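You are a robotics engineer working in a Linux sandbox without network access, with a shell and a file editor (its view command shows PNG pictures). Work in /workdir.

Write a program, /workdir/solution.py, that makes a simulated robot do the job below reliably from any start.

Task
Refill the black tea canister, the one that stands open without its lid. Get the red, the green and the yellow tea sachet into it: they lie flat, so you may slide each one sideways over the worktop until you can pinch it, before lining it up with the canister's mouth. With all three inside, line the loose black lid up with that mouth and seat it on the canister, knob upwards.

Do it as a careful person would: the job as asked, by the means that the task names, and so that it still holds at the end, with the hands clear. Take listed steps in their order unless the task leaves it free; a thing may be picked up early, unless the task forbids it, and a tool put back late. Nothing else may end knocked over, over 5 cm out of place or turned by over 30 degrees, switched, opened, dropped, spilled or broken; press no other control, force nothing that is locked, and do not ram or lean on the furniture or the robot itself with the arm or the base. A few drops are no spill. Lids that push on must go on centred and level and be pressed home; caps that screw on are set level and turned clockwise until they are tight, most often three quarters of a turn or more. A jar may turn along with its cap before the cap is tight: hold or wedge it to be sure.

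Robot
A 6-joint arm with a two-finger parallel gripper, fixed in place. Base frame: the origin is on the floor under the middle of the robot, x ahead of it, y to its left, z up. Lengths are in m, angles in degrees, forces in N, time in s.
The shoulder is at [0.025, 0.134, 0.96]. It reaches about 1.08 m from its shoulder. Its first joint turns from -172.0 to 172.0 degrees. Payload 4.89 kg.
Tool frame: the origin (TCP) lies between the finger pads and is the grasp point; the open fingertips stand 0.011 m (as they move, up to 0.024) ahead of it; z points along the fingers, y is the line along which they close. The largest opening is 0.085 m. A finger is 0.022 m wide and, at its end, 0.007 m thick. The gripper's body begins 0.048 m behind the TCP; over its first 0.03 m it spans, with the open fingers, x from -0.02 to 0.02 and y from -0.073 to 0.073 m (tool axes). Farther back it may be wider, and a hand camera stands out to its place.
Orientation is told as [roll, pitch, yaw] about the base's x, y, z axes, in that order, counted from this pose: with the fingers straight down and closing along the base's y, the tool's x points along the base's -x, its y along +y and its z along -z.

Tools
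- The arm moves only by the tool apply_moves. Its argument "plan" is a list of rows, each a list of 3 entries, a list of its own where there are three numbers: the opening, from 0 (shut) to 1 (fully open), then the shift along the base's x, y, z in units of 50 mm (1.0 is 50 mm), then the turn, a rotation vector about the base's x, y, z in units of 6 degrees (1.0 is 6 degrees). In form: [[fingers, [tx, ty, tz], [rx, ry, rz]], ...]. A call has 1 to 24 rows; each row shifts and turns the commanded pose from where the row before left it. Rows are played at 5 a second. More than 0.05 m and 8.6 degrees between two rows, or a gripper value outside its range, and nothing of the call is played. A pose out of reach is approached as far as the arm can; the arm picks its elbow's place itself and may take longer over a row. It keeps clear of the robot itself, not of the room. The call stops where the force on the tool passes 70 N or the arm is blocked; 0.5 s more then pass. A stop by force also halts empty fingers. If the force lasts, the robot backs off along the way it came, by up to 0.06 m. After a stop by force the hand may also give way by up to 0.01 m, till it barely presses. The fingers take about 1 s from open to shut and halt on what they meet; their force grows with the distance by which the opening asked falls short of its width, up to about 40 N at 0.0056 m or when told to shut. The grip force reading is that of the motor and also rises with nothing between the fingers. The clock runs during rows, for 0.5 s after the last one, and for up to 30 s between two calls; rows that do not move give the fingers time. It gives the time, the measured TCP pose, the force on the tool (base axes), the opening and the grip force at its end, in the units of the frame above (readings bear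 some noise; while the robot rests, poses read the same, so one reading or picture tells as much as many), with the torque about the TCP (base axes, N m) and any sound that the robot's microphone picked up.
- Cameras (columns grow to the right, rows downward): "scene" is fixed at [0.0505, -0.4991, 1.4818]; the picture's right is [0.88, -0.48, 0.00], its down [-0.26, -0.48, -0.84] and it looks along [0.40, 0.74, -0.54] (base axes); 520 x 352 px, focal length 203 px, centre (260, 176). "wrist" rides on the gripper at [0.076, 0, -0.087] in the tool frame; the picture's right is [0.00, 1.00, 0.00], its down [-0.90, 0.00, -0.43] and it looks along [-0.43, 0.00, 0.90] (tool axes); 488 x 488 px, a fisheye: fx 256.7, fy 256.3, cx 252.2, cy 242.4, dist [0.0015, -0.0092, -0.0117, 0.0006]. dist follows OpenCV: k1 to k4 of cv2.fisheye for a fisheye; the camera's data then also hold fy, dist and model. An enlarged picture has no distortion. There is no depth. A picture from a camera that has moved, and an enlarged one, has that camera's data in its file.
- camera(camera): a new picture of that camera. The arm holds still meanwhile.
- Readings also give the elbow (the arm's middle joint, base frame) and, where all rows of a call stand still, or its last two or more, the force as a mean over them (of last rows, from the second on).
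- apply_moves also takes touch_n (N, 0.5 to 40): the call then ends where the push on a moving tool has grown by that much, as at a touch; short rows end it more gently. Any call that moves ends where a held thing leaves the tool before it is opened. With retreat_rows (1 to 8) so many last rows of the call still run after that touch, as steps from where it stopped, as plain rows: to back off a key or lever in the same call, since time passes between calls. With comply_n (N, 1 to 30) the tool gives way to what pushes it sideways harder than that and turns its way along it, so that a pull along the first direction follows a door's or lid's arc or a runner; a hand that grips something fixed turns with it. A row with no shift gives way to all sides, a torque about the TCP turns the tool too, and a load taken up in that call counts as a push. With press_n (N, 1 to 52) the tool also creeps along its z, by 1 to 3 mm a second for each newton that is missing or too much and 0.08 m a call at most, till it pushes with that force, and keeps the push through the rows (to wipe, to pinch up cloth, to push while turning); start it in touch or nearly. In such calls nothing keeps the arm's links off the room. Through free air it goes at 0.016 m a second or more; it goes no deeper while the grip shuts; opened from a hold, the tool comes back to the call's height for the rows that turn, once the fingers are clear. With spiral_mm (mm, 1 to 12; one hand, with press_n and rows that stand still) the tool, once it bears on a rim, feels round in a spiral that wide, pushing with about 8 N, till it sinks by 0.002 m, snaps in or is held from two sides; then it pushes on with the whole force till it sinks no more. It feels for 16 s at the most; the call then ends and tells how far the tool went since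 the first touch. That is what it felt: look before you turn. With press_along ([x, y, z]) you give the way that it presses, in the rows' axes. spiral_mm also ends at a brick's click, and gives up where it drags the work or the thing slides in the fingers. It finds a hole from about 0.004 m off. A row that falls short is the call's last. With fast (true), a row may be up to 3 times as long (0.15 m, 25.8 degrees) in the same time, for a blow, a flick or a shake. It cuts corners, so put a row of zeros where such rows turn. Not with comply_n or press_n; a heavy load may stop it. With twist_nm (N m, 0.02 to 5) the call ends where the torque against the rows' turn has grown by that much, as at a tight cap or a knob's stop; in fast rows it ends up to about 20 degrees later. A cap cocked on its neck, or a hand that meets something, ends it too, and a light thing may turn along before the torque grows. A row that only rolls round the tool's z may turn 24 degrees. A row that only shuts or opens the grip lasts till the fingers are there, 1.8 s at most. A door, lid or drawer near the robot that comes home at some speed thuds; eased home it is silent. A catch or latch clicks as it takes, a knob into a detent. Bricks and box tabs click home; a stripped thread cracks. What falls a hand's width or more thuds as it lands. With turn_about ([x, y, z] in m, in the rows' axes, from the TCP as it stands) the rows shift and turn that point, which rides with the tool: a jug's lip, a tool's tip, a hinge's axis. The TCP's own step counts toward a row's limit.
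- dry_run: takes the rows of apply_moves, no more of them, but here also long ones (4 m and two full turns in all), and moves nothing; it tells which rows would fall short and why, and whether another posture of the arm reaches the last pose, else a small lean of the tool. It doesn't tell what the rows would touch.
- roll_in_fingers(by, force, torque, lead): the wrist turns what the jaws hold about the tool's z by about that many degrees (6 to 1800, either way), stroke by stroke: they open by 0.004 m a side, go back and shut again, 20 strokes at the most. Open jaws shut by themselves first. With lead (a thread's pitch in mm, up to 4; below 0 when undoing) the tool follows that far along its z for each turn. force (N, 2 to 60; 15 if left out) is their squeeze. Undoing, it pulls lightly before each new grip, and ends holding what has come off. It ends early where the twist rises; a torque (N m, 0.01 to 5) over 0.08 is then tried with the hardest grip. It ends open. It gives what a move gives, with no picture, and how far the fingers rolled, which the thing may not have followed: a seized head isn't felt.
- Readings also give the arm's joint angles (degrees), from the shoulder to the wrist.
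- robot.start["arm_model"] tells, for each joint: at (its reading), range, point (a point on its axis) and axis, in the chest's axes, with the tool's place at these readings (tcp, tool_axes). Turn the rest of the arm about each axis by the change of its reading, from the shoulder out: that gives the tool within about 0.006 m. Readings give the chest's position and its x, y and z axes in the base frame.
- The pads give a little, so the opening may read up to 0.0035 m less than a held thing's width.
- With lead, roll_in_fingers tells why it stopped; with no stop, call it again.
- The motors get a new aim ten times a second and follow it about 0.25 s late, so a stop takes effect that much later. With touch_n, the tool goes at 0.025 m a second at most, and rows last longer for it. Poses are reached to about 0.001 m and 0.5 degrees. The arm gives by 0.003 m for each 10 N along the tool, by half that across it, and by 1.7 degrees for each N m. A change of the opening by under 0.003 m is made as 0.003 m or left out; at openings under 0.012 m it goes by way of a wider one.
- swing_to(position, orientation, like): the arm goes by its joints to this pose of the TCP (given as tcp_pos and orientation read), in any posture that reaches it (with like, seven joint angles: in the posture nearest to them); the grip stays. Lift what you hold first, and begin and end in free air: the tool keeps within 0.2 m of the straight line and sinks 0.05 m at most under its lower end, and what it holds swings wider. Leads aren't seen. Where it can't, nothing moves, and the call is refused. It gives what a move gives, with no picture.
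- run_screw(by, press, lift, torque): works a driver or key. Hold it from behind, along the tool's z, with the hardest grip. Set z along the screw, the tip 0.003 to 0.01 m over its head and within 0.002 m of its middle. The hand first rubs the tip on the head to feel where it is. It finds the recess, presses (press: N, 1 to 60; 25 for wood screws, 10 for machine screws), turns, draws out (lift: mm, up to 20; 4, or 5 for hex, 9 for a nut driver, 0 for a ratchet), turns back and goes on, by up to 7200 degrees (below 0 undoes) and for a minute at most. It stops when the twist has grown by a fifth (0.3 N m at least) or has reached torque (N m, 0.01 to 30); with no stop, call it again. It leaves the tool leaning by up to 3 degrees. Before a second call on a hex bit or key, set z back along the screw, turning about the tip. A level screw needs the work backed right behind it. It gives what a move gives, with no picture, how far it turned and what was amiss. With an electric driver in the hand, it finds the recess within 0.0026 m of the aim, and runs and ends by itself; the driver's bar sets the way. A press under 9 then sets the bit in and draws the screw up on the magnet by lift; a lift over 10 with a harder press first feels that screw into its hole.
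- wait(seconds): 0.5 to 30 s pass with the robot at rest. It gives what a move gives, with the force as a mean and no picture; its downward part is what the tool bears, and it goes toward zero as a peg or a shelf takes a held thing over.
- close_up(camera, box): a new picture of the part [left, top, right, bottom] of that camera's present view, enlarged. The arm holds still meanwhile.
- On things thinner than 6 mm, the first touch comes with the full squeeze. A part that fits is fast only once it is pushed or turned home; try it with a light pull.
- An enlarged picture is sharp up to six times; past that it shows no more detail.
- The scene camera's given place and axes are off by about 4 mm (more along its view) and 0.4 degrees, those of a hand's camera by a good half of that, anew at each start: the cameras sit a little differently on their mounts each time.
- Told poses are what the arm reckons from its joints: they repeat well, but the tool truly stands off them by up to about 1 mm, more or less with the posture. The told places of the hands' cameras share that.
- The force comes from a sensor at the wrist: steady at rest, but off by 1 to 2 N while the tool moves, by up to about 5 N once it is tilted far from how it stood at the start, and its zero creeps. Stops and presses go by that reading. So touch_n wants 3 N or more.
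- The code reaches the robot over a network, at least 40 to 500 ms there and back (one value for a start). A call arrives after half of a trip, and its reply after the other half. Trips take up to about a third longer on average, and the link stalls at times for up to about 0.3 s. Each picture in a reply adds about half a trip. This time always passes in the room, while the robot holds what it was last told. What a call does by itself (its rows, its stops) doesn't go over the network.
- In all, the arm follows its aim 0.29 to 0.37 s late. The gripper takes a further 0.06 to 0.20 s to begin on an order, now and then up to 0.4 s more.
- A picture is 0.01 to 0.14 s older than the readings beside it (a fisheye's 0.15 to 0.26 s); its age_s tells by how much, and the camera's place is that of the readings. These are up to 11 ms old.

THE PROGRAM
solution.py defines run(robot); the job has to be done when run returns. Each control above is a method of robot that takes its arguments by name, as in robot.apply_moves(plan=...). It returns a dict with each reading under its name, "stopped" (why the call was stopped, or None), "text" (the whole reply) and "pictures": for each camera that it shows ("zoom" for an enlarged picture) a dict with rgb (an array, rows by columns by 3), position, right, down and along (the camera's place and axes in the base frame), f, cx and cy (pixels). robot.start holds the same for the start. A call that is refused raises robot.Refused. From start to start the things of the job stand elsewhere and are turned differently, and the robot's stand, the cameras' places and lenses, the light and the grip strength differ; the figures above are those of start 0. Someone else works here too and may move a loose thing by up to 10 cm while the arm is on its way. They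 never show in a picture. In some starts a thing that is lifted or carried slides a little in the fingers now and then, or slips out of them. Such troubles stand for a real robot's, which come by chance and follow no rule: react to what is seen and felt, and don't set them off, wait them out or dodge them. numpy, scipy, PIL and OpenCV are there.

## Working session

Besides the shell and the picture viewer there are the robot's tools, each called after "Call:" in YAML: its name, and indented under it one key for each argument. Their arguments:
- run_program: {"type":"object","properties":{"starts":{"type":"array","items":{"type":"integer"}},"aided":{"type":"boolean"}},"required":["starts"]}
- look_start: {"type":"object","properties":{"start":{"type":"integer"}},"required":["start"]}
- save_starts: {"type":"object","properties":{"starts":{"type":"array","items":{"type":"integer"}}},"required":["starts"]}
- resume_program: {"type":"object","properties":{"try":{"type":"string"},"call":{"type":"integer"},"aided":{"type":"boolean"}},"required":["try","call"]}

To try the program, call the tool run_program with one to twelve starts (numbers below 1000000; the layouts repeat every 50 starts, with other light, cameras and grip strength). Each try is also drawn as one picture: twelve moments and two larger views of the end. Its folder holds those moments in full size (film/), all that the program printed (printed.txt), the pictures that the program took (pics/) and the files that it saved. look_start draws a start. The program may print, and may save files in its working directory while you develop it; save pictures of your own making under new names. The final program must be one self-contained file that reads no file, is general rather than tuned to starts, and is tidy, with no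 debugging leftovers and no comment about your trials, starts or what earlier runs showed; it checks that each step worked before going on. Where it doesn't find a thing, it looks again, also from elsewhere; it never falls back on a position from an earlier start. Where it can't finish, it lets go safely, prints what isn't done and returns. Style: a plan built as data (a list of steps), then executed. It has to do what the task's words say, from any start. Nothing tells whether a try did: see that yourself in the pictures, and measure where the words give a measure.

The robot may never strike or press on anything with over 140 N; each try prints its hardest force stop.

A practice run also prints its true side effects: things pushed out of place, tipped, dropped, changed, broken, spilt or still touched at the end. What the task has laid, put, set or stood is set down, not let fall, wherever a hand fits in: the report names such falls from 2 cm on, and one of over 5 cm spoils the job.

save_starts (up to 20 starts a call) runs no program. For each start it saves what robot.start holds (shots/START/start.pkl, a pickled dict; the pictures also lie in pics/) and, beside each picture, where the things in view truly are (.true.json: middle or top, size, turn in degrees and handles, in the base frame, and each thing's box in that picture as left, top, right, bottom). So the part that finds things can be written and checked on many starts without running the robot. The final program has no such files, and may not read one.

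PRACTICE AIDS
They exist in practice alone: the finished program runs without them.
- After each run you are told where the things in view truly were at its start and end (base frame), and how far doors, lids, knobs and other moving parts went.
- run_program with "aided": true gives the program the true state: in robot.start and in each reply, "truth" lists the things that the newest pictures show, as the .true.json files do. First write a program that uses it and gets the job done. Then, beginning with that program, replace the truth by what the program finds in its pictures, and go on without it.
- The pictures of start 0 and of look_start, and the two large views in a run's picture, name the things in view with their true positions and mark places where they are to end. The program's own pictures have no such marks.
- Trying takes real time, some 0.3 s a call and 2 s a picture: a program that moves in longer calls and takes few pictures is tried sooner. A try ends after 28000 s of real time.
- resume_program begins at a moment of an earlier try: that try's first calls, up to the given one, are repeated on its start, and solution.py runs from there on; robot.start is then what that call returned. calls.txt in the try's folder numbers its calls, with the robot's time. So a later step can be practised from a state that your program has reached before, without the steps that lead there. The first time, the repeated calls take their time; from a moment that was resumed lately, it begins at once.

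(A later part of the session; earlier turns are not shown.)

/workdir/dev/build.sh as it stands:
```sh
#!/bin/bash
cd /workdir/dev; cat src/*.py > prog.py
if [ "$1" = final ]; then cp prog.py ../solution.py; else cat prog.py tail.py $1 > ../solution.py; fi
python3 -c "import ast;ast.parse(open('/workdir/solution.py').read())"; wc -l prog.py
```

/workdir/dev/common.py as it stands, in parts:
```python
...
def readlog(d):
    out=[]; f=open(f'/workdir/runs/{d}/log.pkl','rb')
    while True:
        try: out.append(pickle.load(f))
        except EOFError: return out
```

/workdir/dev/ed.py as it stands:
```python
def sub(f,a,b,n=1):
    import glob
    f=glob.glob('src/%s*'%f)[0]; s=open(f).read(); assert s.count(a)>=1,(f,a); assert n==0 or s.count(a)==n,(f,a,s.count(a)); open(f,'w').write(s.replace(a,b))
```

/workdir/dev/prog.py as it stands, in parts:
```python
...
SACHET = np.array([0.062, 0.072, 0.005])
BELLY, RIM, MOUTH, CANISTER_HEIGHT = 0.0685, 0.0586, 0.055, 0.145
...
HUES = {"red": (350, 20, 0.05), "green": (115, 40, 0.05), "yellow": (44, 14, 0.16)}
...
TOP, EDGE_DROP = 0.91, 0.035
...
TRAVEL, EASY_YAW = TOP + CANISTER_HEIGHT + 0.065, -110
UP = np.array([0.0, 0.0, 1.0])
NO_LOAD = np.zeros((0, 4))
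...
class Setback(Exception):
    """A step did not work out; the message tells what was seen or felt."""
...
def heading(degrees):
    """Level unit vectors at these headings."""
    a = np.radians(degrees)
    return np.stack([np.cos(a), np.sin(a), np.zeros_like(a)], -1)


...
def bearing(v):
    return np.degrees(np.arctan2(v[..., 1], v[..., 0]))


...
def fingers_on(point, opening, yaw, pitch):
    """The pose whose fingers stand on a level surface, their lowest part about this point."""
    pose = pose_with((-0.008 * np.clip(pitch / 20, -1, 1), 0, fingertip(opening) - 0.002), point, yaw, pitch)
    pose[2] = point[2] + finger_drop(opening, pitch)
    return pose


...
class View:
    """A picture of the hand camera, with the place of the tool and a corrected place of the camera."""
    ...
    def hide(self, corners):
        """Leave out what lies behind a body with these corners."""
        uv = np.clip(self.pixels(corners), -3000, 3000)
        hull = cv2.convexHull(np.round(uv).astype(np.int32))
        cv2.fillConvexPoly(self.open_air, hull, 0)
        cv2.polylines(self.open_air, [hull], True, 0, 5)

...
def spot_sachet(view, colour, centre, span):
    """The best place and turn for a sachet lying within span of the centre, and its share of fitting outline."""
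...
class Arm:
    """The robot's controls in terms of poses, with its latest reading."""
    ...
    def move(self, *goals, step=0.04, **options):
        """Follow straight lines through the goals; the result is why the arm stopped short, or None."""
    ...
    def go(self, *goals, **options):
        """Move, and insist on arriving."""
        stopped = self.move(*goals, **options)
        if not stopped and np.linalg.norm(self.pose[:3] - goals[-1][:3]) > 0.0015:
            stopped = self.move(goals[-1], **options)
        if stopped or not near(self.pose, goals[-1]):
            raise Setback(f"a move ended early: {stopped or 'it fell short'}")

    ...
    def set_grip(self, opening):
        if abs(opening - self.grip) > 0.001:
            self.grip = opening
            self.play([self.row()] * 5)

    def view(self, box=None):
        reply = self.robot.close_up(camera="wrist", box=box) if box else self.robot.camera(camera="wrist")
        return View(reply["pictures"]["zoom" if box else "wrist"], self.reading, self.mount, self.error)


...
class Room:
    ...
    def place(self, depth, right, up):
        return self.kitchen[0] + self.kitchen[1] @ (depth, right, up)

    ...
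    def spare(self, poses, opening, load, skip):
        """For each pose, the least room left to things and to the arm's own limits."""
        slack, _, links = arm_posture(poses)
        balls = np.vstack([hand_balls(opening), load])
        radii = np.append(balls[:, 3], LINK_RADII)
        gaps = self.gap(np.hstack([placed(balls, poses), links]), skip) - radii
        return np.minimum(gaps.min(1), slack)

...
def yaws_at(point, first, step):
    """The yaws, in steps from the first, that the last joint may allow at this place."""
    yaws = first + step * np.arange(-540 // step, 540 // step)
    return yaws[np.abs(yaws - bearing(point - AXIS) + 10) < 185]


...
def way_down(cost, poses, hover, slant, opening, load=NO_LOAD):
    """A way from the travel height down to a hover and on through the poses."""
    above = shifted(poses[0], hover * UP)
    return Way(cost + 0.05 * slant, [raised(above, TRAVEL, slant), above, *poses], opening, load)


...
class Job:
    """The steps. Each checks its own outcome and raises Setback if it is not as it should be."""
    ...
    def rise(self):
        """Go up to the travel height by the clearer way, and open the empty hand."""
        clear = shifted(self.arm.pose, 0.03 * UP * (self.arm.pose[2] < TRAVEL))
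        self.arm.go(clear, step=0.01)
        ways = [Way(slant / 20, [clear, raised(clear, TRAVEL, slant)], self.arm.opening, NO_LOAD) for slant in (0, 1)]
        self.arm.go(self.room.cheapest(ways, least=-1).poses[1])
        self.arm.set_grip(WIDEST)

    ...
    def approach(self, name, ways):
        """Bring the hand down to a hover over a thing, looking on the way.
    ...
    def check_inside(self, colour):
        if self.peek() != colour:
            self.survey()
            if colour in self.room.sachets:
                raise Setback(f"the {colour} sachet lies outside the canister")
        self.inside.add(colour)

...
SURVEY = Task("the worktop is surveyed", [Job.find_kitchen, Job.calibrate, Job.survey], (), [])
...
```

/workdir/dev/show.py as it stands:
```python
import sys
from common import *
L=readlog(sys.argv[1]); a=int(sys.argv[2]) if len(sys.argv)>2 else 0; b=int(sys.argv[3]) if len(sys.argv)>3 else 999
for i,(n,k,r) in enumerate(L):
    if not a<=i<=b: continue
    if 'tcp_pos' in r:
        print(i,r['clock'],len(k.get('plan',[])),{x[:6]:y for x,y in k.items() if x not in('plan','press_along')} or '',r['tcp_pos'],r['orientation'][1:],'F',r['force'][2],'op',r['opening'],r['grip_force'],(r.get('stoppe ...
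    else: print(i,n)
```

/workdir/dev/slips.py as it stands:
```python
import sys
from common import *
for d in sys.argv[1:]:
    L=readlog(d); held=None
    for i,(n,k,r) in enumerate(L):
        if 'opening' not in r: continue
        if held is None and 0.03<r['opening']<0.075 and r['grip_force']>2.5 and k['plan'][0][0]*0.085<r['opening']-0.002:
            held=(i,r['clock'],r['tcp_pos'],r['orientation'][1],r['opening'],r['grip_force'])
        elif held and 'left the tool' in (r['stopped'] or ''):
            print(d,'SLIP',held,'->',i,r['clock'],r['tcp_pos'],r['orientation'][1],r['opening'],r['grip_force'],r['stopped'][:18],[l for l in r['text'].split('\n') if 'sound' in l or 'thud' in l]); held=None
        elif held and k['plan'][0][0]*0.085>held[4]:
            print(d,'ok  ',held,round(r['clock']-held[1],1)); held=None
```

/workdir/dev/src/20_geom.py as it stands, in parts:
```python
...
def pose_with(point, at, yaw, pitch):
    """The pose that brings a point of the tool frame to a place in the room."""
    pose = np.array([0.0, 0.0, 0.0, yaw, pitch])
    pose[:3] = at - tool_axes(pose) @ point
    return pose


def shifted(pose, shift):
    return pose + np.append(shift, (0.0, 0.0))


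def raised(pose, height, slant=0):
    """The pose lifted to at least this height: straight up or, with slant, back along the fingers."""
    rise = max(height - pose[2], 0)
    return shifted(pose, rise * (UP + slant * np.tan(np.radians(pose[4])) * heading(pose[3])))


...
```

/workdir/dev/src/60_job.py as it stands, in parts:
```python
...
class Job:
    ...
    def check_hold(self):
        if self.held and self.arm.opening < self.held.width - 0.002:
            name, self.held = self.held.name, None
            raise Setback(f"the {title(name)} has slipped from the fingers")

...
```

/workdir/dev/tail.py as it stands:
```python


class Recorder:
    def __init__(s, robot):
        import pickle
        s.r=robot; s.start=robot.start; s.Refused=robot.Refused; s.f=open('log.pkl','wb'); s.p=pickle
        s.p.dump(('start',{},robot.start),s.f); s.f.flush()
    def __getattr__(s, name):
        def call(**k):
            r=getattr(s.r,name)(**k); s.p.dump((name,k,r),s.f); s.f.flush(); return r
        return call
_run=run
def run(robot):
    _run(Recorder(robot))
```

View /workdir/runs/032_start62/film.png

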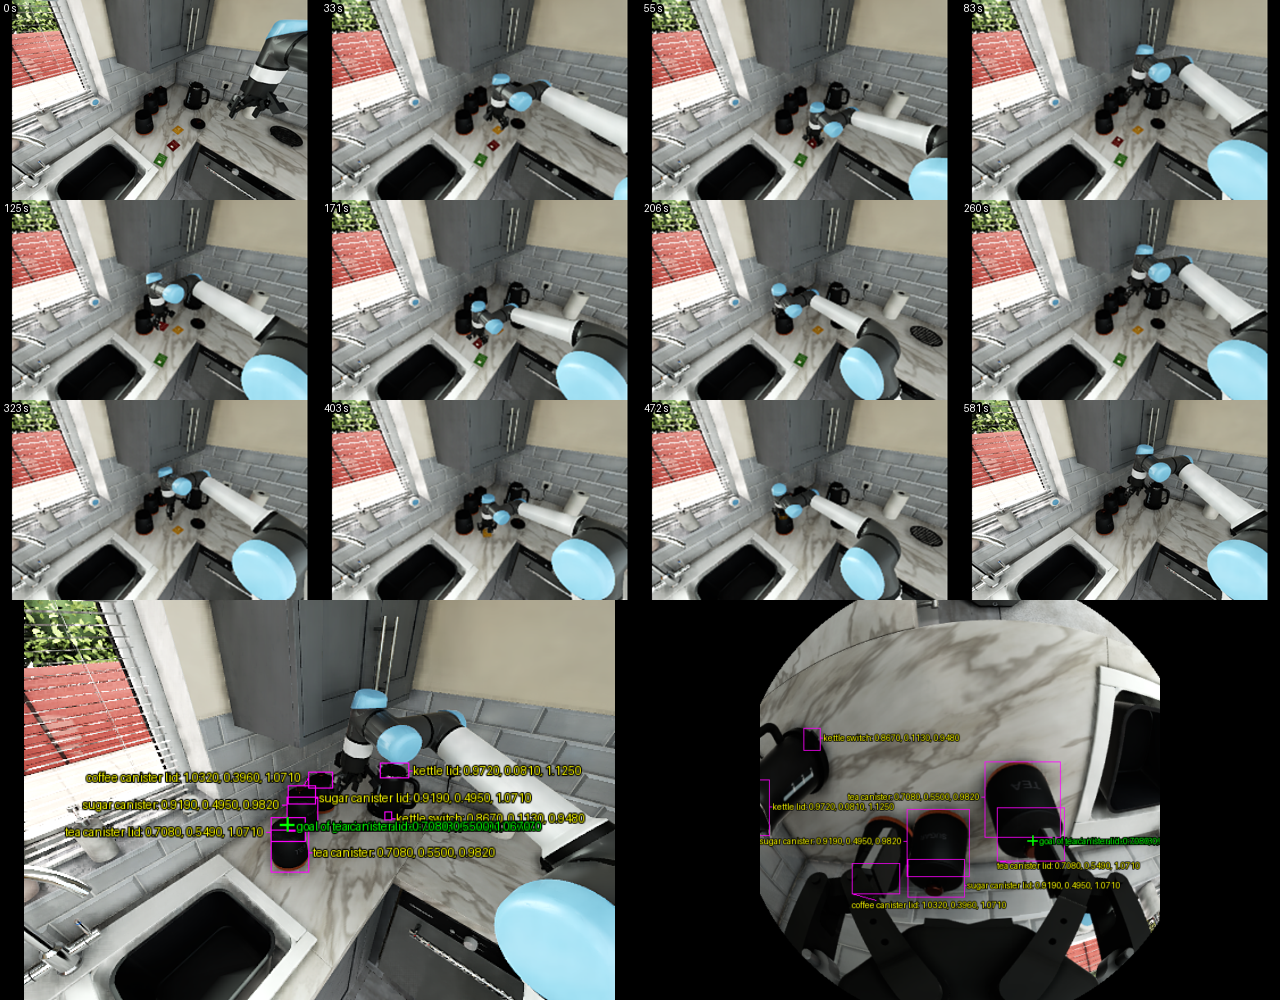

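Call:
run_program:
  starts: [64,65,66,67,68,70,71,73,75,76,78,80]
  aided: false

```text
start 64: the program ran to its end; ended at 305 s after 124 calls; force stops 0; side effects: none; picture: runs/033_start64/film.png
truly, at the start (base frame, m): black tea sachet middle [0.57, 0.453, 0.912], turned 40.0 degrees; tea canister middle [0.634, 0.572, 0.982], turned 36.0 degrees; green tea sachet middle [0.695, 0.441, 0.912], turned -28.0 degrees; camomile sachet middle [0.776, 0.342, 0.912], turned -45.0 degrees; tea canister lid middle [0.863, 0.24, 0.934], turned -7.0 degrees
truly, at the end (base frame, m): tea canister middle [0.635, 0.57, 0.982], turned 35.0 degrees; tea canister lid middle [0.635, 0.569, 1.071], turned 58.0 degrees; sugar canister lid middle [0.99, 0.566, 1.071], turned -45.0 degrees; sugar canister middle [0.99, 0.566, 0.982], turned -45.0 degrees; kettle switch middle [0.938, 0.183, 0.948], turned to 0.0 degrees (shut 0.0, open 14.0); coffee canister lid middle [1.103, 0.467, 1.071], turned -45.0 degrees; kettle lid middle [1.043, 0.151, 1.125], turned to -0.0 degrees (shut 0.0, open 82.0)
truly, parts that move: dishwasher program dial turns from 0 (shut) to 240 (open) degrees: -0 at the start, -0 to -0 on the way, -0 at the end; kettle switch turns from 0 (shut) to 14 (open) degrees: 0 at the start, 0 to 0 on the way, 0 at the end; kettle lid turns from 0 (shut) to 82 (open) degrees: -0 at the start, -0 to -0 on the way, -0 at the end; dishwasher power button slides from 0 (shut) to 2 (open) mm: -0 at the start, -0 to -0 on the way, -0 at the end; right sink cupboard door turns from 0 (shut) to 95 (open) degrees: 0 at the start, 0 to 0 on the way, 0 at the end
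Done: the worktop is surveyed.
Done: the red sachet is in the canister.
Done: the green sachet is in the canister.
Done: the yellow sachet is in the canister.
Setback: a move ended early: stopped in row 8: the held thing left the tool; the commanded pose is now the measured one.
Done: the lid is seated.
Done: the hand is clear.

start 65: the program ran to its end; ended at 250 s after 104 calls; force stops 0; side effects: none; picture: runs/033_start65/film.png
truly, at the start (base frame, m): black tea sachet middle [0.528, 0.348, 0.912], turned 5.0 degrees; tea canister middle [0.675, 0.467, 0.982], turned -20.0 degrees; green tea sachet middle [0.621, 0.277, 0.912], turned 34.0 degrees; camomile sachet middle [0.732, 0.301, 0.912], turned -144.0 degrees; tea canister lid middle [0.948, 0.28, 0.934], turned -45.0 degrees
truly, at the end (base frame, m): tea canister middle [0.676, 0.465, 0.982], turned -21.0 degrees; tea canister lid middle [0.675, 0.464, 1.071], turned -15.0 degrees; sugar canister lid middle [0.99, 0.495, 1.071], turned -45.0 degrees; sugar canister middle [0.99, 0.495, 0.982], turned -45.0 degrees; coffee canister lid middle [1.103, 0.396, 1.071], turned -45.0 degrees; kettle switch middle [0.938, 0.112, 0.948], turned to 0.0 degrees (shut 0.0, open 14.0); kettle lid middle [1.043, 0.081, 1.125], turned to -0.0 degrees (shut 0.0, open 82.0)
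truly, parts that move: dishwasher program dial turns from 0 (shut) to 240 (open) degrees: -0 at the start, -0 to -0 on the way, -0 at the end; kettle switch turns from 0 (shut) to 14 (open) degrees: 0 at the start, 0 to 0 on the way, 0 at the end; kettle lid turns from 0 (shut) to 82 (open) degrees: -0 at the start, -0 to -0 on the way, -0 at the end; dishwasher power button slides from 0 (shut) to 2 (open) mm: -0 at the start, -0 to -0 on the way, -0 at the end; right sink cupboard door turns from 0 (shut) to 95 (open) degrees: 0 at the start, 0 to 0 on the way, 0 at the end
Done: the worktop is surveyed.
Done: the red sachet is in the canister.
Done: the green sachet is in the canister.
Done: the yellow sachet is in the canister.
Done: the lid is seated.
Done: the hand is clear.

start 66: the program ran to its end; ended at 277 s after 111 calls; force stops 0; side effects: none; picture: runs/033_start66/film.png
truly, at the start (base frame, m): black tea sachet middle [0.576, 0.501, 0.912], turned -167.0 degrees; tea canister middle [0.77, 0.486, 0.982], turned 117.0 degrees; green tea sachet middle [0.68, 0.28, 0.912], turned -98.0 degrees; camomile sachet middle [0.795, 0.322, 0.912], turned -45.0 degrees; tea canister lid middle [0.95, 0.269, 0.934], turned 24.0 degrees
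truly, at the end (base frame, m): tea canister middle [0.769, 0.483, 0.982], turned 118.0 degrees; tea canister lid middle [0.77, 0.482, 1.071], turned 39.0 degrees; sugar canister lid middle [1.025, 0.53, 1.071], turned -45.0 degrees; sugar canister middle [1.025, 0.53, 0.982], turned -45.0 degrees; kettle switch middle [0.973, 0.148, 0.948], turned to 0.0 degrees (shut 0.0, open 14.0); coffee canister lid middle [1.138, 0.431, 1.071], turned -45.0 degrees; kettle lid middle [1.078, 0.116, 1.125], turned to -0.0 degrees (shut 0.0, open 82.0)
truly, parts that move: dishwasher program dial turns from 0 (shut) to 240 (open) degrees: -0 at the start, -0 to -0 on the way, -0 at the end; kettle lid turns from 0 (shut) to 82 (open) degrees: -0 at the start, -0 to -0 on the way, -0 at the end; kettle switch turns from 0 (shut) to 14 (open) degrees: 0 at the start, 0 to 0 on the way, 0 at the end; dishwasher power button slides from 0 (shut) to 2 (open) mm: -0 at the start, -0 to -0 on the way, -0 at the end
Done: the worktop is surveyed.
Done: the red sachet is in the canister.
Done: the green sachet is in the canister.
Done: the yellow sachet is in the canister.
Done: the lid is seated.
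Done: the hand is clear.

start 67: the program ran to its end; ended at 245 s after 105 calls; force stops 0; side effects: none; picture: runs/033_start67/film.png
truly, at the start (base frame, m): black tea sachet middle [0.534, 0.494, 0.912], turned -48.0 degrees; tea canister middle [0.707, 0.618, 0.982], turned -162.0 degrees; green tea sachet middle [0.702, 0.305, 0.912], turned 48.0 degrees; camomile sachet middle [0.824, 0.482, 0.912], turned 137.0 degrees; tea canister lid middle [0.66, 0.421, 0.934], turned 51.0 degrees
truly, at the end (base frame, m): tea canister middle [0.706, 0.617, 0.982], turned -162.0 degrees; tea canister lid middle [0.705, 0.616, 1.071], turned 51.0 degrees; sugar canister lid middle [0.99, 0.566, 1.071], turned -45.0 degrees; sugar canister middle [0.99, 0.566, 0.982], turned -45.0 degrees; kettle switch middle [0.938, 0.184, 0.948], turned to 0.0 degrees (shut 0.0, open 14.0); coffee canister lid middle [1.103, 0.467, 1.071], turned -45.0 degrees; kettle lid middle [1.043, 0.152, 1.125], turned to -0.0 degrees (shut 0.0, open 82.0)
truly, parts that move: dishwasher program dial turns from 0 (shut) to 240 (open) degrees: -0 at the start, -0 to -0 on the way, -0 at the end; kettle switch turns from 0 (shut) to 14 (open) degrees: 0 at the start, 0 to 0 on the way, 0 at the end; kettle lid turns from 0 (shut) to 82 (open) degrees: -0 at the start, -0 to -0 on the way, -0 at the end; right sink cupboard door turns from 0 (shut) to 95 (open) degrees: 0 at the start, 0 to 0 on the way, 0 at the end; dishwasher power button slides from 0 (shut) to 2 (open) mm: -0 at the start, -0 to -0 on the way, -0 at the end
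Done: the worktop is surveyed.
Done: the red sachet is in the canister.
Done: the green sachet is in the canister.
Done: the yellow sachet is in the canister.
Done: the lid is seated.
Done: the hand is clear.

start 68: the program ran to its end; ended at 321 s after 125 calls; force stops 0; side effects: none; picture: runs/033_start68/film.png
truly, at the start (base frame, m): black tea sachet middle [0.578, 0.533, 0.912], turned 46.0 degrees; tea canister middle [0.512, 0.417, 0.982], turned -57.0 degrees; green tea sachet middle [0.622, 0.303, 0.912], turned 98.0 degrees; camomile sachet middle [0.858, 0.396, 0.912], turned 170.0 degrees; tea canister lid middle [0.768, 0.16, 0.934], turned 176.0 degrees
truly, at the end (base frame, m): tea canister middle [0.513, 0.416, 0.982], turned -56.0 degrees; tea canister lid middle [0.514, 0.415, 1.071], turned 178.0 degrees; sugar canister lid middle [0.99, 0.495, 1.071], turned -45.0 degrees; sugar canister middle [0.99, 0.495, 0.982], turned -45.0 degrees; coffee canister lid middle [1.103, 0.396, 1.071], turned -45.0 degrees; kettle switch middle [0.938, 0.113, 0.948], turned to 0.0 degrees (shut 0.0, open 14.0); kettle lid middle [1.043, 0.081, 1.125], turned to -0.0 degrees (shut 0.0, open 82.0)
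truly, parts that move: dishwasher program dial turns from 0 (shut) to 240 (open) degrees: -0 at the start, -0 to -0 on the way, -0 at the end; kettle lid turns from 0 (shut) to 82 (open) degrees: -0 at the start, -0 to -0 on the way, -0 at the end; kettle switch turns from 0 (shut) to 14 (open) degrees: 0 at the start, 0 to 0 on the way, 0 at the end; dishwasher power button slides from 0 (shut) to 2 (open) mm: -0 at the start, -0 to -0 on the way, -0 at the end
Done: the worktop is surveyed.
Done: the red sachet is in the canister.
Done: the green sachet is in the canister.
Setback: a move ended early: stopped in row 14: the held thing left the tool; the commanded pose is now the measured one.
Done: the yellow sachet is in the canister.
Done: the lid is seated.
Done: the hand is clear.

start 70: the program ran to its end; ended at 320 s after 125 calls; force stops 0; side effects: none; picture: runs/033_start70/film.png
truly, at the start (base frame, m): black tea sachet middle [0.727, 0.301, 0.912], turned 114.0 degrees; tea canister middle [0.75, 0.524, 0.982], turned -45.0 degrees; green tea sachet middle [0.662, 0.402, 0.912], turned -76.0 degrees; camomile sachet middle [0.854, 0.429, 0.912], turned -11.0 degrees; tea canister lid middle [0.856, 0.216, 0.934], turned -44.0 degrees
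truly, at the end (base frame, m): tea canister middle [0.75, 0.521, 0.982], turned -45.0 degrees; tea canister lid middle [0.75, 0.52, 1.071], turned -45.0 degrees; sugar canister lid middle [0.99, 0.495, 1.071], turned -45.0 degrees; sugar canister middle [0.99, 0.495, 0.982], turned -45.0 degrees; coffee canister lid middle [1.103, 0.396, 1.071], turned -45.0 degrees; kettle switch middle [0.938, 0.113, 0.948], turned to 0.0 degrees (shut 0.0, open 14.0); kettle lid middle [1.043, 0.081, 1.125], turned to -0.0 degrees (shut 0.0, open 82.0)
truly, parts that move: dishwasher program dial turns from 0 (shut) to 240 (open) degrees: -0 at the start, -0 to -0 on the way, -0 at the end; kettle lid turns from 0 (shut) to 82 (open) degrees: -0 at the start, -0 to -0 on the way, -0 at the end; kettle switch turns from 0 (shut) to 14 (open) degrees: 0 at the start, 0 to 0 on the way, 0 at the end
Done: the worktop is surveyed.
Done: the red sachet is in the canister.
Done: the green sachet is in the canister.
Setback: the yellow sachet is no longer where it was.
Done: the yellow sachet is in the canister.
Done: the lid is seated.
Done: the hand is clear.

start 71: the program ran to its end; ended at 251 s after 108 calls; force stops 0; side effects: none; picture: runs/033_start71/film.png
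truly, at the start (base frame, m): black tea sachet middle [0.522, 0.375, 0.912], turned -26.0 degrees; tea canister middle [0.751, 0.525, 0.982], turned 58.0 degrees; green tea sachet middle [0.65, 0.407, 0.912], turned -33.0 degrees; camomile sachet middle [0.698, 0.233, 0.912], turned 2.0 degrees; tea canister lid middle [0.852, 0.305, 0.934], turned -40.0 degrees
truly, at the end (base frame, m): tea canister middle [0.751, 0.522, 0.982], turned 57.0 degrees; tea canister lid middle [0.749, 0.521, 1.071], turned -42.0 degrees; sugar canister lid middle [0.99, 0.495, 1.071], turned -45.0 degrees; sugar canister middle [0.99, 0.495, 0.982], turned -45.0 degrees; coffee canister lid middle [1.103, 0.396, 1.071], turned -45.0 degrees; kettle switch middle [0.938, 0.113, 0.948], turned to 0.0 degrees (shut 0.0, open 14.0); kettle lid middle [1.043, 0.081, 1.125], turned to -0.0 degrees (shut 0.0, open 82.0)
truly, parts that move: dishwasher program dial turns from 0 (shut) to 240 (open) degrees: -0 at the start, -0 to -0 on the way, -0 at the end; kettle switch turns from 0 (shut) to 14 (open) degrees: 0 at the start, 0 to 0 on the way, 0 at the end; kettle lid turns from 0 (shut) to 82 (open) degrees: -0 at the start, -0 to -0 on the way, -0 at the end; dishwasher power button slides from 0 (shut) to 2 (open) mm: -0 at the start, -0 to -0 on the way, -0 at the end
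Done: the worktop is surveyed.
Done: the red sachet is in the canister.
Done: the green sachet is in the canister.
Done: the yellow sachet is in the canister.
Done: the lid is seated.
Done: the hand is clear.

start 73: the program ran to its end; ended at 259 s after 108 calls; force stops 0; side effects: none; picture: runs/033_start73/film.png
truly, at the start (base frame, m): black tea sachet middle [0.591, 0.304, 0.912], turned 46.0 degrees; tea canister middle [0.686, 0.564, 0.982], turned 14.0 degrees; green tea sachet middle [0.534, 0.382, 0.912], turned -164.0 degrees; camomile sachet middle [0.817, 0.451, 0.912], turned -136.0 degrees; tea canister lid middle [0.831, 0.252, 0.934], turned -44.0 degrees
truly, at the end (base frame, m): tea canister middle [0.686, 0.561, 0.982], turned 13.0 degrees; tea canister lid middle [0.686, 0.561, 1.071], turned -44.0 degrees; sugar canister lid middle [0.954, 0.531, 1.071], turned -45.0 degrees; sugar canister middle [0.954, 0.531, 0.982], turned -45.0 degrees; coffee canister lid middle [1.068, 0.432, 1.071], turned -45.0 degrees; kettle switch middle [0.902, 0.148, 0.948], turned to 0.0 degrees (shut 0.0, open 14.0); kettle lid middle [1.008, 0.116, 1.125], turned to -0.0 degrees (shut 0.0, open 82.0)
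truly, parts that move: dishwasher program dial turns from 0 (shut) to 240 (open) degrees: -0 at the start, -0 to -0 on the way, -0 at the end; kettle switch turns from 0 (shut) to 14 (open) degrees: 0 at the start, 0 to 0 on the way, 0 at the end; kettle lid turns from 0 (shut) to 82 (open) degrees: -0 at the start, -0 to -0 on the way, -0 at the end; dishwasher power button slides from 0 (shut) to 2 (open) mm: -0 at the start, -0 to -0 on the way, -0 at the end
Done: the worktop is surveyed.
Done: the red sachet is in the canister.
Done: the green sachet is in the canister.
Done: the yellow sachet is in the canister.
Done: the lid is seated.
Done: the hand is clear.

start 75: the program ran to its end; ended at 261 s after 105 calls; force stops 0; side effects: none; picture: runs/033_start75/film.png
truly, at the start (base frame, m): black tea sachet middle [0.582, 0.377, 0.912], turned -72.0 degrees; tea canister middle [0.651, 0.538, 0.982], turned -98.0 degrees; green tea sachet middle [0.723, 0.346, 0.912], turned -154.0 degrees; camomile sachet middle [0.856, 0.41, 0.912], turned 95.0 degrees; tea canister lid middle [0.82, 0.175, 0.934], turned -107.0 degrees
truly, at the end (base frame, m): tea canister middle [0.652, 0.537, 0.982], turned -98.0 degrees; tea canister lid middle [0.651, 0.535, 1.071], turned -108.0 degrees; sugar canister lid middle [1.025, 0.53, 1.071], turned -45.0 degrees; sugar canister middle [1.025, 0.53, 0.982], turned -45.0 degrees; kettle switch middle [0.973, 0.148, 0.948], turned to 0.0 degrees (shut 0.0, open 14.0); kettle lid middle [1.078, 0.116, 1.125], turned to -0.0 degrees (shut 0.0, open 82.0); coffee canister lid middle [1.138, 0.431, 1.071], turned -45.0 degrees
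truly, parts that move: dishwasher program dial turns from 0 (shut) to 240 (open) degrees: -0 at the start, -0 to -0 on the way, -0 at the end; kettle switch turns from 0 (shut) to 14 (open) degrees: 0 at the start, 0 to 0 on the way, 0 at the end; kettle lid turns from 0 (shut) to 82 (open) degrees: -0 at the start, -0 to -0 on the way, -0 at the end; dishwasher power button slides from 0 (shut) to 2 (open) mm: -0 at the start, -0 to -0 on the way, -0 at the end; right sink cupboard door turns from 0 (shut) to 95 (open) degrees: 0 at the start, 0 to 0 on the way, 0 at the end
Done: the worktop is surveyed.
Done: the red sachet is in the canister.
Done: the green sachet is in the canister.
Done: the yellow sachet is in the canister.
Done: the lid is seated.
Done: the hand is clear.

start 76: the program ran to its end; ended at 427 s after 152 calls; force stops 0; side effects: none; picture: runs/033_start76/film.png
truly, at the start (base frame, m): black tea sachet middle [0.617, 0.315, 0.912], turned -53.0 degrees; tea canister middle [0.799, 0.502, 0.982], turned -45.0 degrees; green tea sachet middle [0.699, 0.223, 0.912], turned -101.0 degrees; camomile sachet middle [0.81, 0.328, 0.912], turned 32.0 degrees; tea canister lid middle [0.942, 0.282, 0.934], turned 178.0 degrees
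truly, at the end (base frame, m): tea canister middle [0.797, 0.501, 0.982], turned -45.0 degrees; tea canister lid middle [0.796, 0.5, 1.071], turned -162.0 degrees; sugar canister lid middle [1.025, 0.46, 1.071], turned -45.0 degrees; sugar canister middle [1.025, 0.46, 0.982], turned -45.0 degrees; coffee canister lid middle [1.138, 0.361, 1.071], turned -45.0 degrees; kettle switch middle [0.973, 0.077, 0.948], turned to 0.0 degrees (shut 0.0, open 14.0); kettle lid middle [1.078, 0.046, 1.125], turned to -0.0 degrees (shut 0.0, open 82.0)
truly, parts that move: dishwasher program dial turns from 0 (shut) to 240 (open) degrees: -0 at the start, -0 to -0 on the way, -0 at the end; kettle switch turns from 0 (shut) to 14 (open) degrees: 0 at the start, 0 to 0 on the way, 0 at the end; kettle lid turns from 0 (shut) to 82 (open) degrees: -0 at the start, -0 to -0 on the way, -0 at the end; dishwasher power button slides from 0 (shut) to 2 (open) mm: -0 at the start, -0 to -0 on the way, -0 at the end
Done: the worktop is surveyed.
Done: the red sachet is in the canister.
Setback: a move ended early: stopped in row 10: the held thing left the tool; the commanded pose is now the measured one.
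Done: the green sachet is in the canister.
Done: the yellow sachet is in the canister.
Setback: a move ended early: stopped in row 5: the held thing left the tool; the commanded pose is now the measured one.
Done: the lid is seated.
Done: the hand is clear.

start 78: the program ran to its end; ended at 287 s after 109 calls; force stops 0; side effects: none; picture: runs/033_start78/film.png
truly, at the start (base frame, m): black tea sachet middle [0.58, 0.482, 0.912], turned 94.0 degrees; tea canister middle [0.733, 0.545, 0.982], turned -129.0 degrees; green tea sachet middle [0.628, 0.31, 0.912], turned -126.0 degrees; camomile sachet middle [0.789, 0.374, 0.912], turned 45.0 degrees; tea canister lid middle [0.877, 0.249, 0.934], turned -145.0 degrees
truly, at the end (base frame, m): tea canister middle [0.733, 0.542, 0.982], turned -130.0 degrees; tea canister lid middle [0.733, 0.541, 1.071], turned -146.0 degrees; sugar canister lid middle [0.99, 0.495, 1.071], turned -45.0 degrees; sugar canister middle [0.99, 0.495, 0.982], turned -45.0 degrees; coffee canister lid middle [1.103, 0.396, 1.071], turned -45.0 degrees; kettle switch middle [0.938, 0.113, 0.948], turned to 0.0 degrees (shut 0.0, open 14.0); kettle lid middle [1.043, 0.081, 1.125], turned to -0.0 degrees (shut 0.0, open 82.0)
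truly, parts that move: dishwasher program dial turns from 0 (shut) to 240 (open) degrees: -0 at the start, -0 to -0 on the way, -0 at the end; kettle switch turns from 0 (shut) to 14 (open) degrees: 0 at the start, 0 to 0 on the way, 0 at the end; kettle lid turns from 0 (shut) to 82 (open) degrees: -0 at the start, -0 to -0 on the way, -0 at the end; dishwasher power button slides from 0 (shut) to 2 (open) mm: -0 at the start, -0 to -0 on the way, -0 at the end
Done: the worktop is surveyed.
Done: the red sachet is in the canister.
Done: the green sachet is in the canister.
Done: the yellow sachet is in the canister.
Done: the lid is seated.
Done: the hand is clear.

start 80: the program ran to its end; ended at 397 s after 166 calls; force stops 0; side effects: none; picture: runs/033_start80/film.png
truly, at the start (base frame, m): black tea sachet middle [0.611, 0.437, 0.912], turned 6.0 degrees; tea canister middle [0.715, 0.541, 0.982], turned 52.0 degrees; green tea sachet middle [0.592, 0.276, 0.912], turned -58.0 degrees; camomile sachet middle [0.744, 0.276, 0.912], turned -28.0 degrees; tea canister lid middle [0.901, 0.2, 0.934], turned 83.0 degrees
truly, at the end (base frame, m): tea canister middle [0.713, 0.54, 0.982], turned 53.0 degrees; tea canister lid middle [0.714, 0.538, 1.071], turned 98.0 degrees; sugar canister lid middle [1.025, 0.46, 1.071], turned -45.0 degrees; sugar canister middle [1.025, 0.46, 0.982], turned -45.0 degrees; coffee canister lid middle [1.138, 0.361, 1.071], turned -45.0 degrees; kettle switch middle [0.973, 0.077, 0.948], turned to 0.0 degrees (shut 0.0, open 14.0); kettle lid middle [1.078, 0.046, 1.125], turned to -0.0 degrees (shut 0.0, open 82.0)
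truly, parts that move: dishwasher program dial turns from 0 (shut) to 240 (open) degrees: -0 at the start, -0 to -0 on the way, -0 at the end; kettle lid turns from 0 (shut) to 82 (open) degrees: -0 at the start, -0 to -0 on the way, -0 at the end; kettle switch turns from 0 (shut) to 14 (open) degrees: 0 at the start, 0 to 0 on the way, 0 at the end; right sink cupboard door turns from 0 (shut) to 95 (open) degrees: 0 at the start, 0 to 0 on the way, 0 at the end; dishwasher power button slides from 0 (shut) to 2 (open) mm: -0 at the start, -0 to -0 on the way, -0 at the end
Done: the worktop is surveyed.
Setback: a move ended early: stopped in row 15: the held thing left the tool; the commanded pose is now the measured one.
Done: the red sachet is in the canister.
Setback: a move ended early: stopped in row 17: the held thing left the tool; the commanded pose is now the measured one.
Setback: a move ended early: stopped in row 8: the held thing left the tool; the commanded pose is now the measured one.
Done: the green sachet is in the canister.
Done: the yellow sachet is in the canister.
Done: the lid is seated.
Done: the hand is clear.
```

```bash
cd /workdir/dev; grep -l "NOT DONE" ../runs/027*/printed.txt; for f in $(grep -l "NOT DONE" ../runs/027*/printed.txt); do cat $f; done; python3 show.py 033_start70 50 85 | cut -c1-120; python3 slips.py 033_start64 033_start76 | grep SLIP; cat exp6.py
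```

```text
../runs/027_start5/printed.txt
Done: the worktop is surveyed.
Setback: the red sachet is no longer where it was.
Done: the red sachet is in the canister.
Done: the green sachet is in the canister.
Setback: the yellow sachet has slipped from the fingers.
Setback: there is no room to reach the yellow sachet.
Setback: there is no room to reach the yellow sachet.
Setback: there is no room to reach the yellow sachet.
Setback: there is no room to reach the yellow sachet.
Setback: there is no room to reach the yellow sachet.
Setback: there is no room to reach the yellow sachet.
Setback: the yellow sachet is no longer where it was.
Setback: the yellow sachet is no longer where it was.
Setback: there is no room to reach the yellow sachet.
NOT DONE: the yellow sachet is in the canister.
NOT DONE: the lid is seated.
Done: the hand is clear.
50 128.9 5  [0.7446, 0.5235, 1.0538] [20.4, -180.0] F 0.5 op 0.0689 0.1 
51 130.9 6  [0.7444, 0.5235, 1.1197] [20.4, -180.0] F -0.3 op 0.0689 0.0 
52 132.8 5  [0.7083, 0.525, 1.1179] [19.7, -180.0] F -0.3 op 0.0689 0.0 
53 camera
54 140.1 24  [0.6524, 0.3297, 1.1207] [21.1, 76.7] F -0.6 op 0.0689 0.0 
55 145.8 24  [0.6522, 0.3299, 1.1205] [23.9, -88.2] F 0.3 op 0.0689 0.0 
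56 148.6 10  [0.8402, 0.3612, 1.1204] [23.8, -101.8] F 0.4 op 0.0689 0.0 
57 camera
58 151.7 5  [0.8401, 0.3612, 1.1207] [23.8, -101.7] F 0.2 op 0.0748 0.0 
59 160.0 7 {'touch_': 6} [0.8553, 0.4308, 0.9572] [24.2, -101.6] F 0.8 op 0.0748 0.1 
60 camera
61 162.9 6  [0.8555, 0.4311, 0.9869] [24.2, -101.7] F 0.0 op 0.0748 0.0 
62 164.9 6  [0.843, 0.372, 1.1203] [24.2, -101.7] F 0.1 op 0.0748 0.1 
63 167.0 5  [0.8429, 0.3721, 1.1203] [23.9, -101.5] F 0.0 op 0.0848 0.1 
64 173.0 24  [0.7437, 0.2376, 1.1207] [-1.7, 6.3] F -0.3 op 0.0848 0.0 
65 176.8 15  [0.7922, 0.1645, 1.2361] [-14.8, 60.3] F 0.1 op 0.0848 0.1 
66 camera
67 180.0 10  [0.7288, 0.3649, 1.2278] [-9.9, 40.0] F 0.0 op 0.0848 0.2 
68 camera
69 183.1 10  [0.5423, 0.4991, 1.2361] [-15.3, 5.0] F 0.3 op 0.0848 0.1 
70 camera
71 191.9 13  [0.8194, 0.3621, 1.1204] [-23.7, -10.1] F -0.7 op 0.0848 0.1 
72 camera
73 201.1 7 {'touch_': 6} [0.8925, 0.3508, 0.954] [-24.1, -10.5] F -0.2 op 0.0848 0.0 
74 camera
75 204.0 6  [0.8918, 0.3504, 0.9366] [-24.0, -10.3] F 0.1 op 0.0848 0.1 
76 205.9 9 {'touch_': 4} [0.8917, 0.3491, 0.9242] [-24.0, -10.3] F 1.2 op 0.0848 0.0 stopped in row 6: th
77 207.3 3  [0.8917, 0.349, 0.9288] [-23.7, -10.1] F -0.4 op 0.0848 0.0 
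78 209.7 5  [0.8922, 0.3494, 0.9291] [-23.7, -10.1] F -0.7 op 0.072 32.4 
79 211.8 6  [0.8923, 0.3492, 0.9595] [-24.0, -10.3] F -0.3 op 0.072 32.3 
80 217.9 24  [0.6939, 0.3725, 1.12] [-5.3, -62.7] F -0.1 op 0.072 32.0 
81 222.3 18  [0.673, 0.4463, 1.1199] [20.2, -134.7] F 0.0 op 0.072 32.4 
82 camera
83 225.6 9  [0.7406, 0.5145, 1.1045] [20.0, -135.2] F 0.4 op 0.072 32.3 
84 camera
85 228.7 3 {'touch_': 4} [0.7406, 0.5143, 1.0728] [20.0, -135.2] F 0.3 op 0.072 31.6 
033_start64 SLIP (75, 183.1, [0.8614, 0.2394, 0.959], 20.0, 0.0376, 34.0) -> 77 187.5 [0.8585, 0.241, 1.1202] 20.0 0.0 27.4 stopped in row 8:  ['heard: thud']
033_start76 SLIP (45, 133.7, [0.6697, 0.3144, 0.9289], -0.1, 0.062, 23.7) -> 47 139.8 [0.6769, 0.3229, 1.1197] 2.3 0.0096 0.9 stopped in row 10: ['heard: thud']
033_start76 SLIP (103, 287.5, [0.9368, 0.2798, 0.9585], 30.0, 0.0376, 23.5) -> 105 292.0 [0.8974, 0.2572, 1.0655] 30.0 0.0 18.9 stopped in row 5:  []

_travel=Job.travel; _drops={'red':2,'green':2,'yellow':1}; _rng=np.random.default_rng()
def travel(self,goal):
    if self.held and _drops.get(self.held.name):
        _drops[self.held.name]-=1
        others=[f for c,f in self.room.sachets.items()]
        if _drops[self.held.name] and others:
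            spot=others[-1][0]+_rng.uniform(0,0.045)*heading(_rng.uniform(0,360))+0.05*UP
        else:
            spot=self.room.feet['lid']+_rng.uniform(0.04,0.09)*heading(_rng.uniform(100,200))+0.085*UP
        if self.held.name=='yellow': spot=self.room.feet['canister']+_rng.uniform(0.04,0.08)*heading(_rng.uniform(-160,-50))+0.19*UP
        here=self.arm.pose; g=pose_with(self.held.frame[0],spot,*here[3:])
        if self.room.spare(np.array([g,raised(g,TRAVEL)]),self.arm.opening,NO_LOAD,None).min()>0:
            _travel(self,raised(g,TRAVEL)); self.arm.go(g)
            self.arm.set_grip(self.arm.opening+0.008); self.arm.set_grip(0.0); self.check_hold()
    _travel(self,goal)
Job.travel=travel
```

```bash
cd /workdir/dev; cp -r src src_033; python3 - <<'E'
from ed import sub
sub('10','''from contextlib import suppress
''','''from contextlib import suppress
from copy import deepcopy
''')
sub('50','''        """The frame of a sachet anywhere on the worktop, but not in the canister, and its share of fitting outline."""
        view.hide(self.feet["canister"] + CANISTER_HEIGHT * UP + MOUTH * heading(np.arange(0, 360, 30.0)))
        return spot_sachet(view, colour, self.place(0.25, -0.05, TOP + SACHET[2] / 2), 0.42)
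''','''        """The frame of a sachet on the canister's rim or on the worktop, and its share of fitting outline."""
        mouth = self.feet["canister"] + CANISTER_HEIGHT * UP
        frame, share = spot_sachet(view, colour, mouth + SACHET[2] / 2 * UP, 0.12)
        if share > 0.7:
            return frame, share
        outside = deepcopy(view)
        outside.hide(mouth + MOUTH * heading(np.arange(0, 360, 30.0)))
        return spot_sachet(outside, colour, self.place(0.25, -0.05, TOP + SACHET[2] / 2), 0.42)
''')
sub('55','''def knob_pose(''','''def brush_ways(room, colour):
    """Ways to push a sachet that overhangs the canister's rim inwards, with the shut fingers beside the wall."""
    foot = room.feet["canister"]
    outward = heading(bearing(room.sachets[colour][0] - foot))
    for yaw, pitch, slant in product(yaws_at(foot, bearing(outward), 30), (0, 20, -20, 40), (0, 1)):
        poses = [fingers_on(foot + radius * outward + (CANISTER_HEIGHT - 0.008) * UP, 0.0, yaw, pitch)
                 for radius in (0.125, 0.08)]
        yield way_down(abs(pitch) / 30 + abs(yaw - EASY_YAW) / 1000, poses, 0.035, slant, 0.0)


def knob_pose(''')
sub('60','''    def slide(self''','''    def brush_in(self, colour):
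        """If a sachet that slipped has come to rest on the canister's rim, brush it into the mouth."""
        if self.held or self.room.sachets[colour][0][2] < TOP + CANISTER_HEIGHT / 2:
            return
        way = self.approach(colour, lambda: brush_ways(self.room, colour))
        if way is None:
            raise Setback(f"there is no room to reach the {colour} sachet on the rim")
        self.arm.move(*way.poses[2:], step=0.005, touch_n=5)
        del self.room.sachets[colour]
        self.rise()
        self.check_inside(colour)

    def slide(self''')
sub('70','''                [Job.locate, Job.pinch, Job.line_up_sachet, Job.let_in, Job.check_inside], (colour,), [SURVEY])
''','''                [Job.locate, Job.brush_in, Job.pinch, Job.line_up_sachet, Job.let_in, Job.check_inside],
                (colour,), [SURVEY])
''')
E
./build.sh; cat replay.py; cat > t38.py <<'E'
from common import readlog
import os,sys
exec(open('prog.py').read())
np.set_printoptions(precision=3,suppress=True,linewidth=200)
top=[]
for d in sorted(os.listdir('../runs')):
    if d[:3] not in ('025','026','027'): continue
    L=readlog(d)
    class R: start=L[0][2]
    if 'wrist' not in (R.start.get('pictures') or {}): continue
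    arm=Arm(R); can=None
    for i,(n,k,r) in enumerate(L):
        for t in r.get('truth') or []:
            if t['name']=='tea canister': can=np.array([*t['centre'][:2],0.91])
        if 'tcp_pos' in r: rd=r
        if n=='camera' and can is not None and rd['tcp_pos'][2]>1.15 and rd['opening']>0.08:
            v=View(r['pictures']['wrist'],rd,arm.mount,np.zeros(6))
            for c in HUES:
                f,s=spot_sachet(v,c,can+0.1475*UP,0.12)
                if s>0.3: top.append((round(s,2),d,i,c,np.round(np.linalg.norm((f[0]-can)[:2]),3)))
top.sort(reverse=True)
print([t for t in top if t[1]=='027_start5' and t[3]=='yellow'][:40]); print([t for t in top if not(t[1]=='027_start5' and t[3]=='yellow')][:12])
E
timeout 550 python3 t38.py | sed 's/np.float64//g'
```

```text
1315 prog.py
"""replay.py run [n]: feed a recorded run to the present source; prints measuring errors where truth was recorded"""
import sys,time
from common import readlog
exec(open('prog.py').read())
np.set_printoptions(precision=1,suppress=True,linewidth=200)
NM={'red':'black tea sachet','green':'green tea sachet','yellow':'camomile sachet','lid':'tea canister lid','canister':'tea canister'}
class End(BaseException): pass
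class Fake:
    class Refused(Exception): pass
    def __init__(s,L): s.L=L; s.start=L[0][2]; s.i=0; s.truth={}
    def __getattr__(s,name):
        def call(**k):
            s.i+=1
            if s.i>=len(s.L) or s.L[s.i][0]!=name: raise End(f'end at {s.i} {name}')
            r=s.L[s.i][2]
            if name=='camera': s.truth={t['name']:t for t in r.get('truth',[])}
            return r
        return call
def hooks(fake):
    ob,os_,ol=Job.measure_black,Job.measure_sachets,Job.measure_load
    def terr(name,p,view,dz):
        t=fake.truth.get(NM[name])
        if not t: return ''
        y=view.tool[1][:,1]; A=np.array([np.cross(UP,y)*-1,y,UP]).T
        return ((p+dz*UP-t['centre'])@A*1000)
    def mb(s,view,name):
        ob(s,view,name); print('  ',fake.i,name,terr(name,s.room.feet[name],view,0.024 if name=='lid' else 0.0725),round(LAST[0],2))
    def ms(s,view,c):
        os_(s,view,c); print('  ',fake.i,c,terr(c,s.room.sachets[c][0],view,0))
    def ml(s,view):
        b=s.held.frame[0]; ol(s,view); n=s.held.name; print('  ',fake.i,'held',n,terr(n,view.tool[0]+view.tool[1]@s.held.frame[0],view,0.024*(n=='lid')),'prior',terr(n,view.tool[0]+view.tool[1]@b,view,0.024*(n=='lid')),round(LAST[0],2))
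    Job.measure_black,Job.measure_sachets,Job.measure_load=mb,ms,ml
    return lambda: (setattr(Job,'measure_black',ob),setattr(Job,'measure_sachets',os_),setattr(Job,'measure_load',ol))
LAST=[0]; _fo=fit_outline
def fit_outline(*a,**k):
    r=_fo(*a,**k); LAST[0]=r[1]; return r
if __name__=='__main__':
  for d in sys.argv[1:]:
    print(d); f=Fake(readlog(d)); undo=hooks(f)
    try: run(f)
    except End as e: print(e)
    undo()
[((0.94), '027_start5', 145, 'yellow', (0.055)), ((0.92), '027_start5', 157, 'yellow', (0.055)), ((0.92), '027_start5', 125, 'yellow', (0.055)), ((0.92), '027_start5', 117, 'yellow', (0.055)), ((0.92), '027_start5', 109, 'yellow', (0.055)), ((0.92), '027_start5', 101, 'yellow', (0.055)), ((0.92), '027_start5', 93, 'yellow', (0.055)), ((0.91), '027_start5', 133, 'yellow', (0.055)), ((0.91), '027_start5', 85, 'yellow', (0.055)), ((0.88), '027_start5', 163, 'yellow', (0.055)), ((0.88), '027_start5', 147, 'yellow', (0.053)), ((0.88), '027_start5', 103, 'yellow', (0.053)), ((0.86), '027_start5', 135, 'yellow', (0.053)), ((0.86), '027_start5', 127, 'yellow', (0.053)), ((0.86), '027_start5', 119, 'yellow', (0.053)), ((0.86), '027_start5', 95, 'yellow', (0.053)), ((0.86), '027_start5', 87, 'yellow', (0.053)), ((0.84), '027_start5', 159, 'yellow', (0.053)), ((0.84), '027_start5', 111, 'yellow', (0.053))]
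[((0.47), '025_start3', 182, 'green', (0.066)), ((0.42), '025_start3', 182, 'yellow', (0.112)), ((0.42), '025_start3', 121, 'yellow', (0.096)), ((0.41), '025_start3', 268, 'green', (0.079)), ((0.39), '025_start3', 35, 'yellow', (0.094)), ((0.38), '026_start3', 6, 'green', (0.11)), ((0.38), '025_start3', 357, 'red', (0.1)), ((0.38), '025_start3', 355, 'green', (0.065)), ((0.38), '025_start3', 35, 'green', (0.094)), ((0.38), '025_start14', 31, 'red', (0.108)), ((0.36), '026_start3', 8, 'yellow', (0.111)), ((0.36), '025_start3', 452, 'green', (0.066))]
```

```bash
cd /workdir/dev; cat > exp9.py <<'E'

_travel=Job.travel; _drops={'red':1,'green':1,'yellow':1}; _rng=np.random.default_rng()
def travel(self,goal):
    if self.held and _drops.get(self.held.name):
        _drops[self.held.name]-=1
        for _ in range(30):
            b=_rng.uniform(-200,20); spot=self.room.feet['canister']+_rng.uniform(0.05,0.056)*heading(b)+0.153*UP
            g=pose_with(self.held.frame[0],spot,_rng.uniform(-150,60),self.held.pitch)
            if self.room.spare(np.array([shifted(g,0.012*UP),raised(g,TRAVEL)]),self.arm.opening,NO_LOAD,None).min()>0:
                _travel(self,raised(g,TRAVEL)); self.arm.go(g,step=0.015); print('rim at',round(b))
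                self.arm.set_grip(self.arm.opening+0.008); self.arm.go(raised(g,TRAVEL)); self.arm.set_grip(0.0); self.check_hold()
    _travel(self,goal)
Job.travel=travel
_bw=brush_ways
def brush_ways(room,colour):
    print('  brush',colour,np.round(room.sachets[colour][0]-room.feet['canister'],3)); return _bw(room,colour)
E
./build.sh exp9.py
```

```text
1315 prog.py
```

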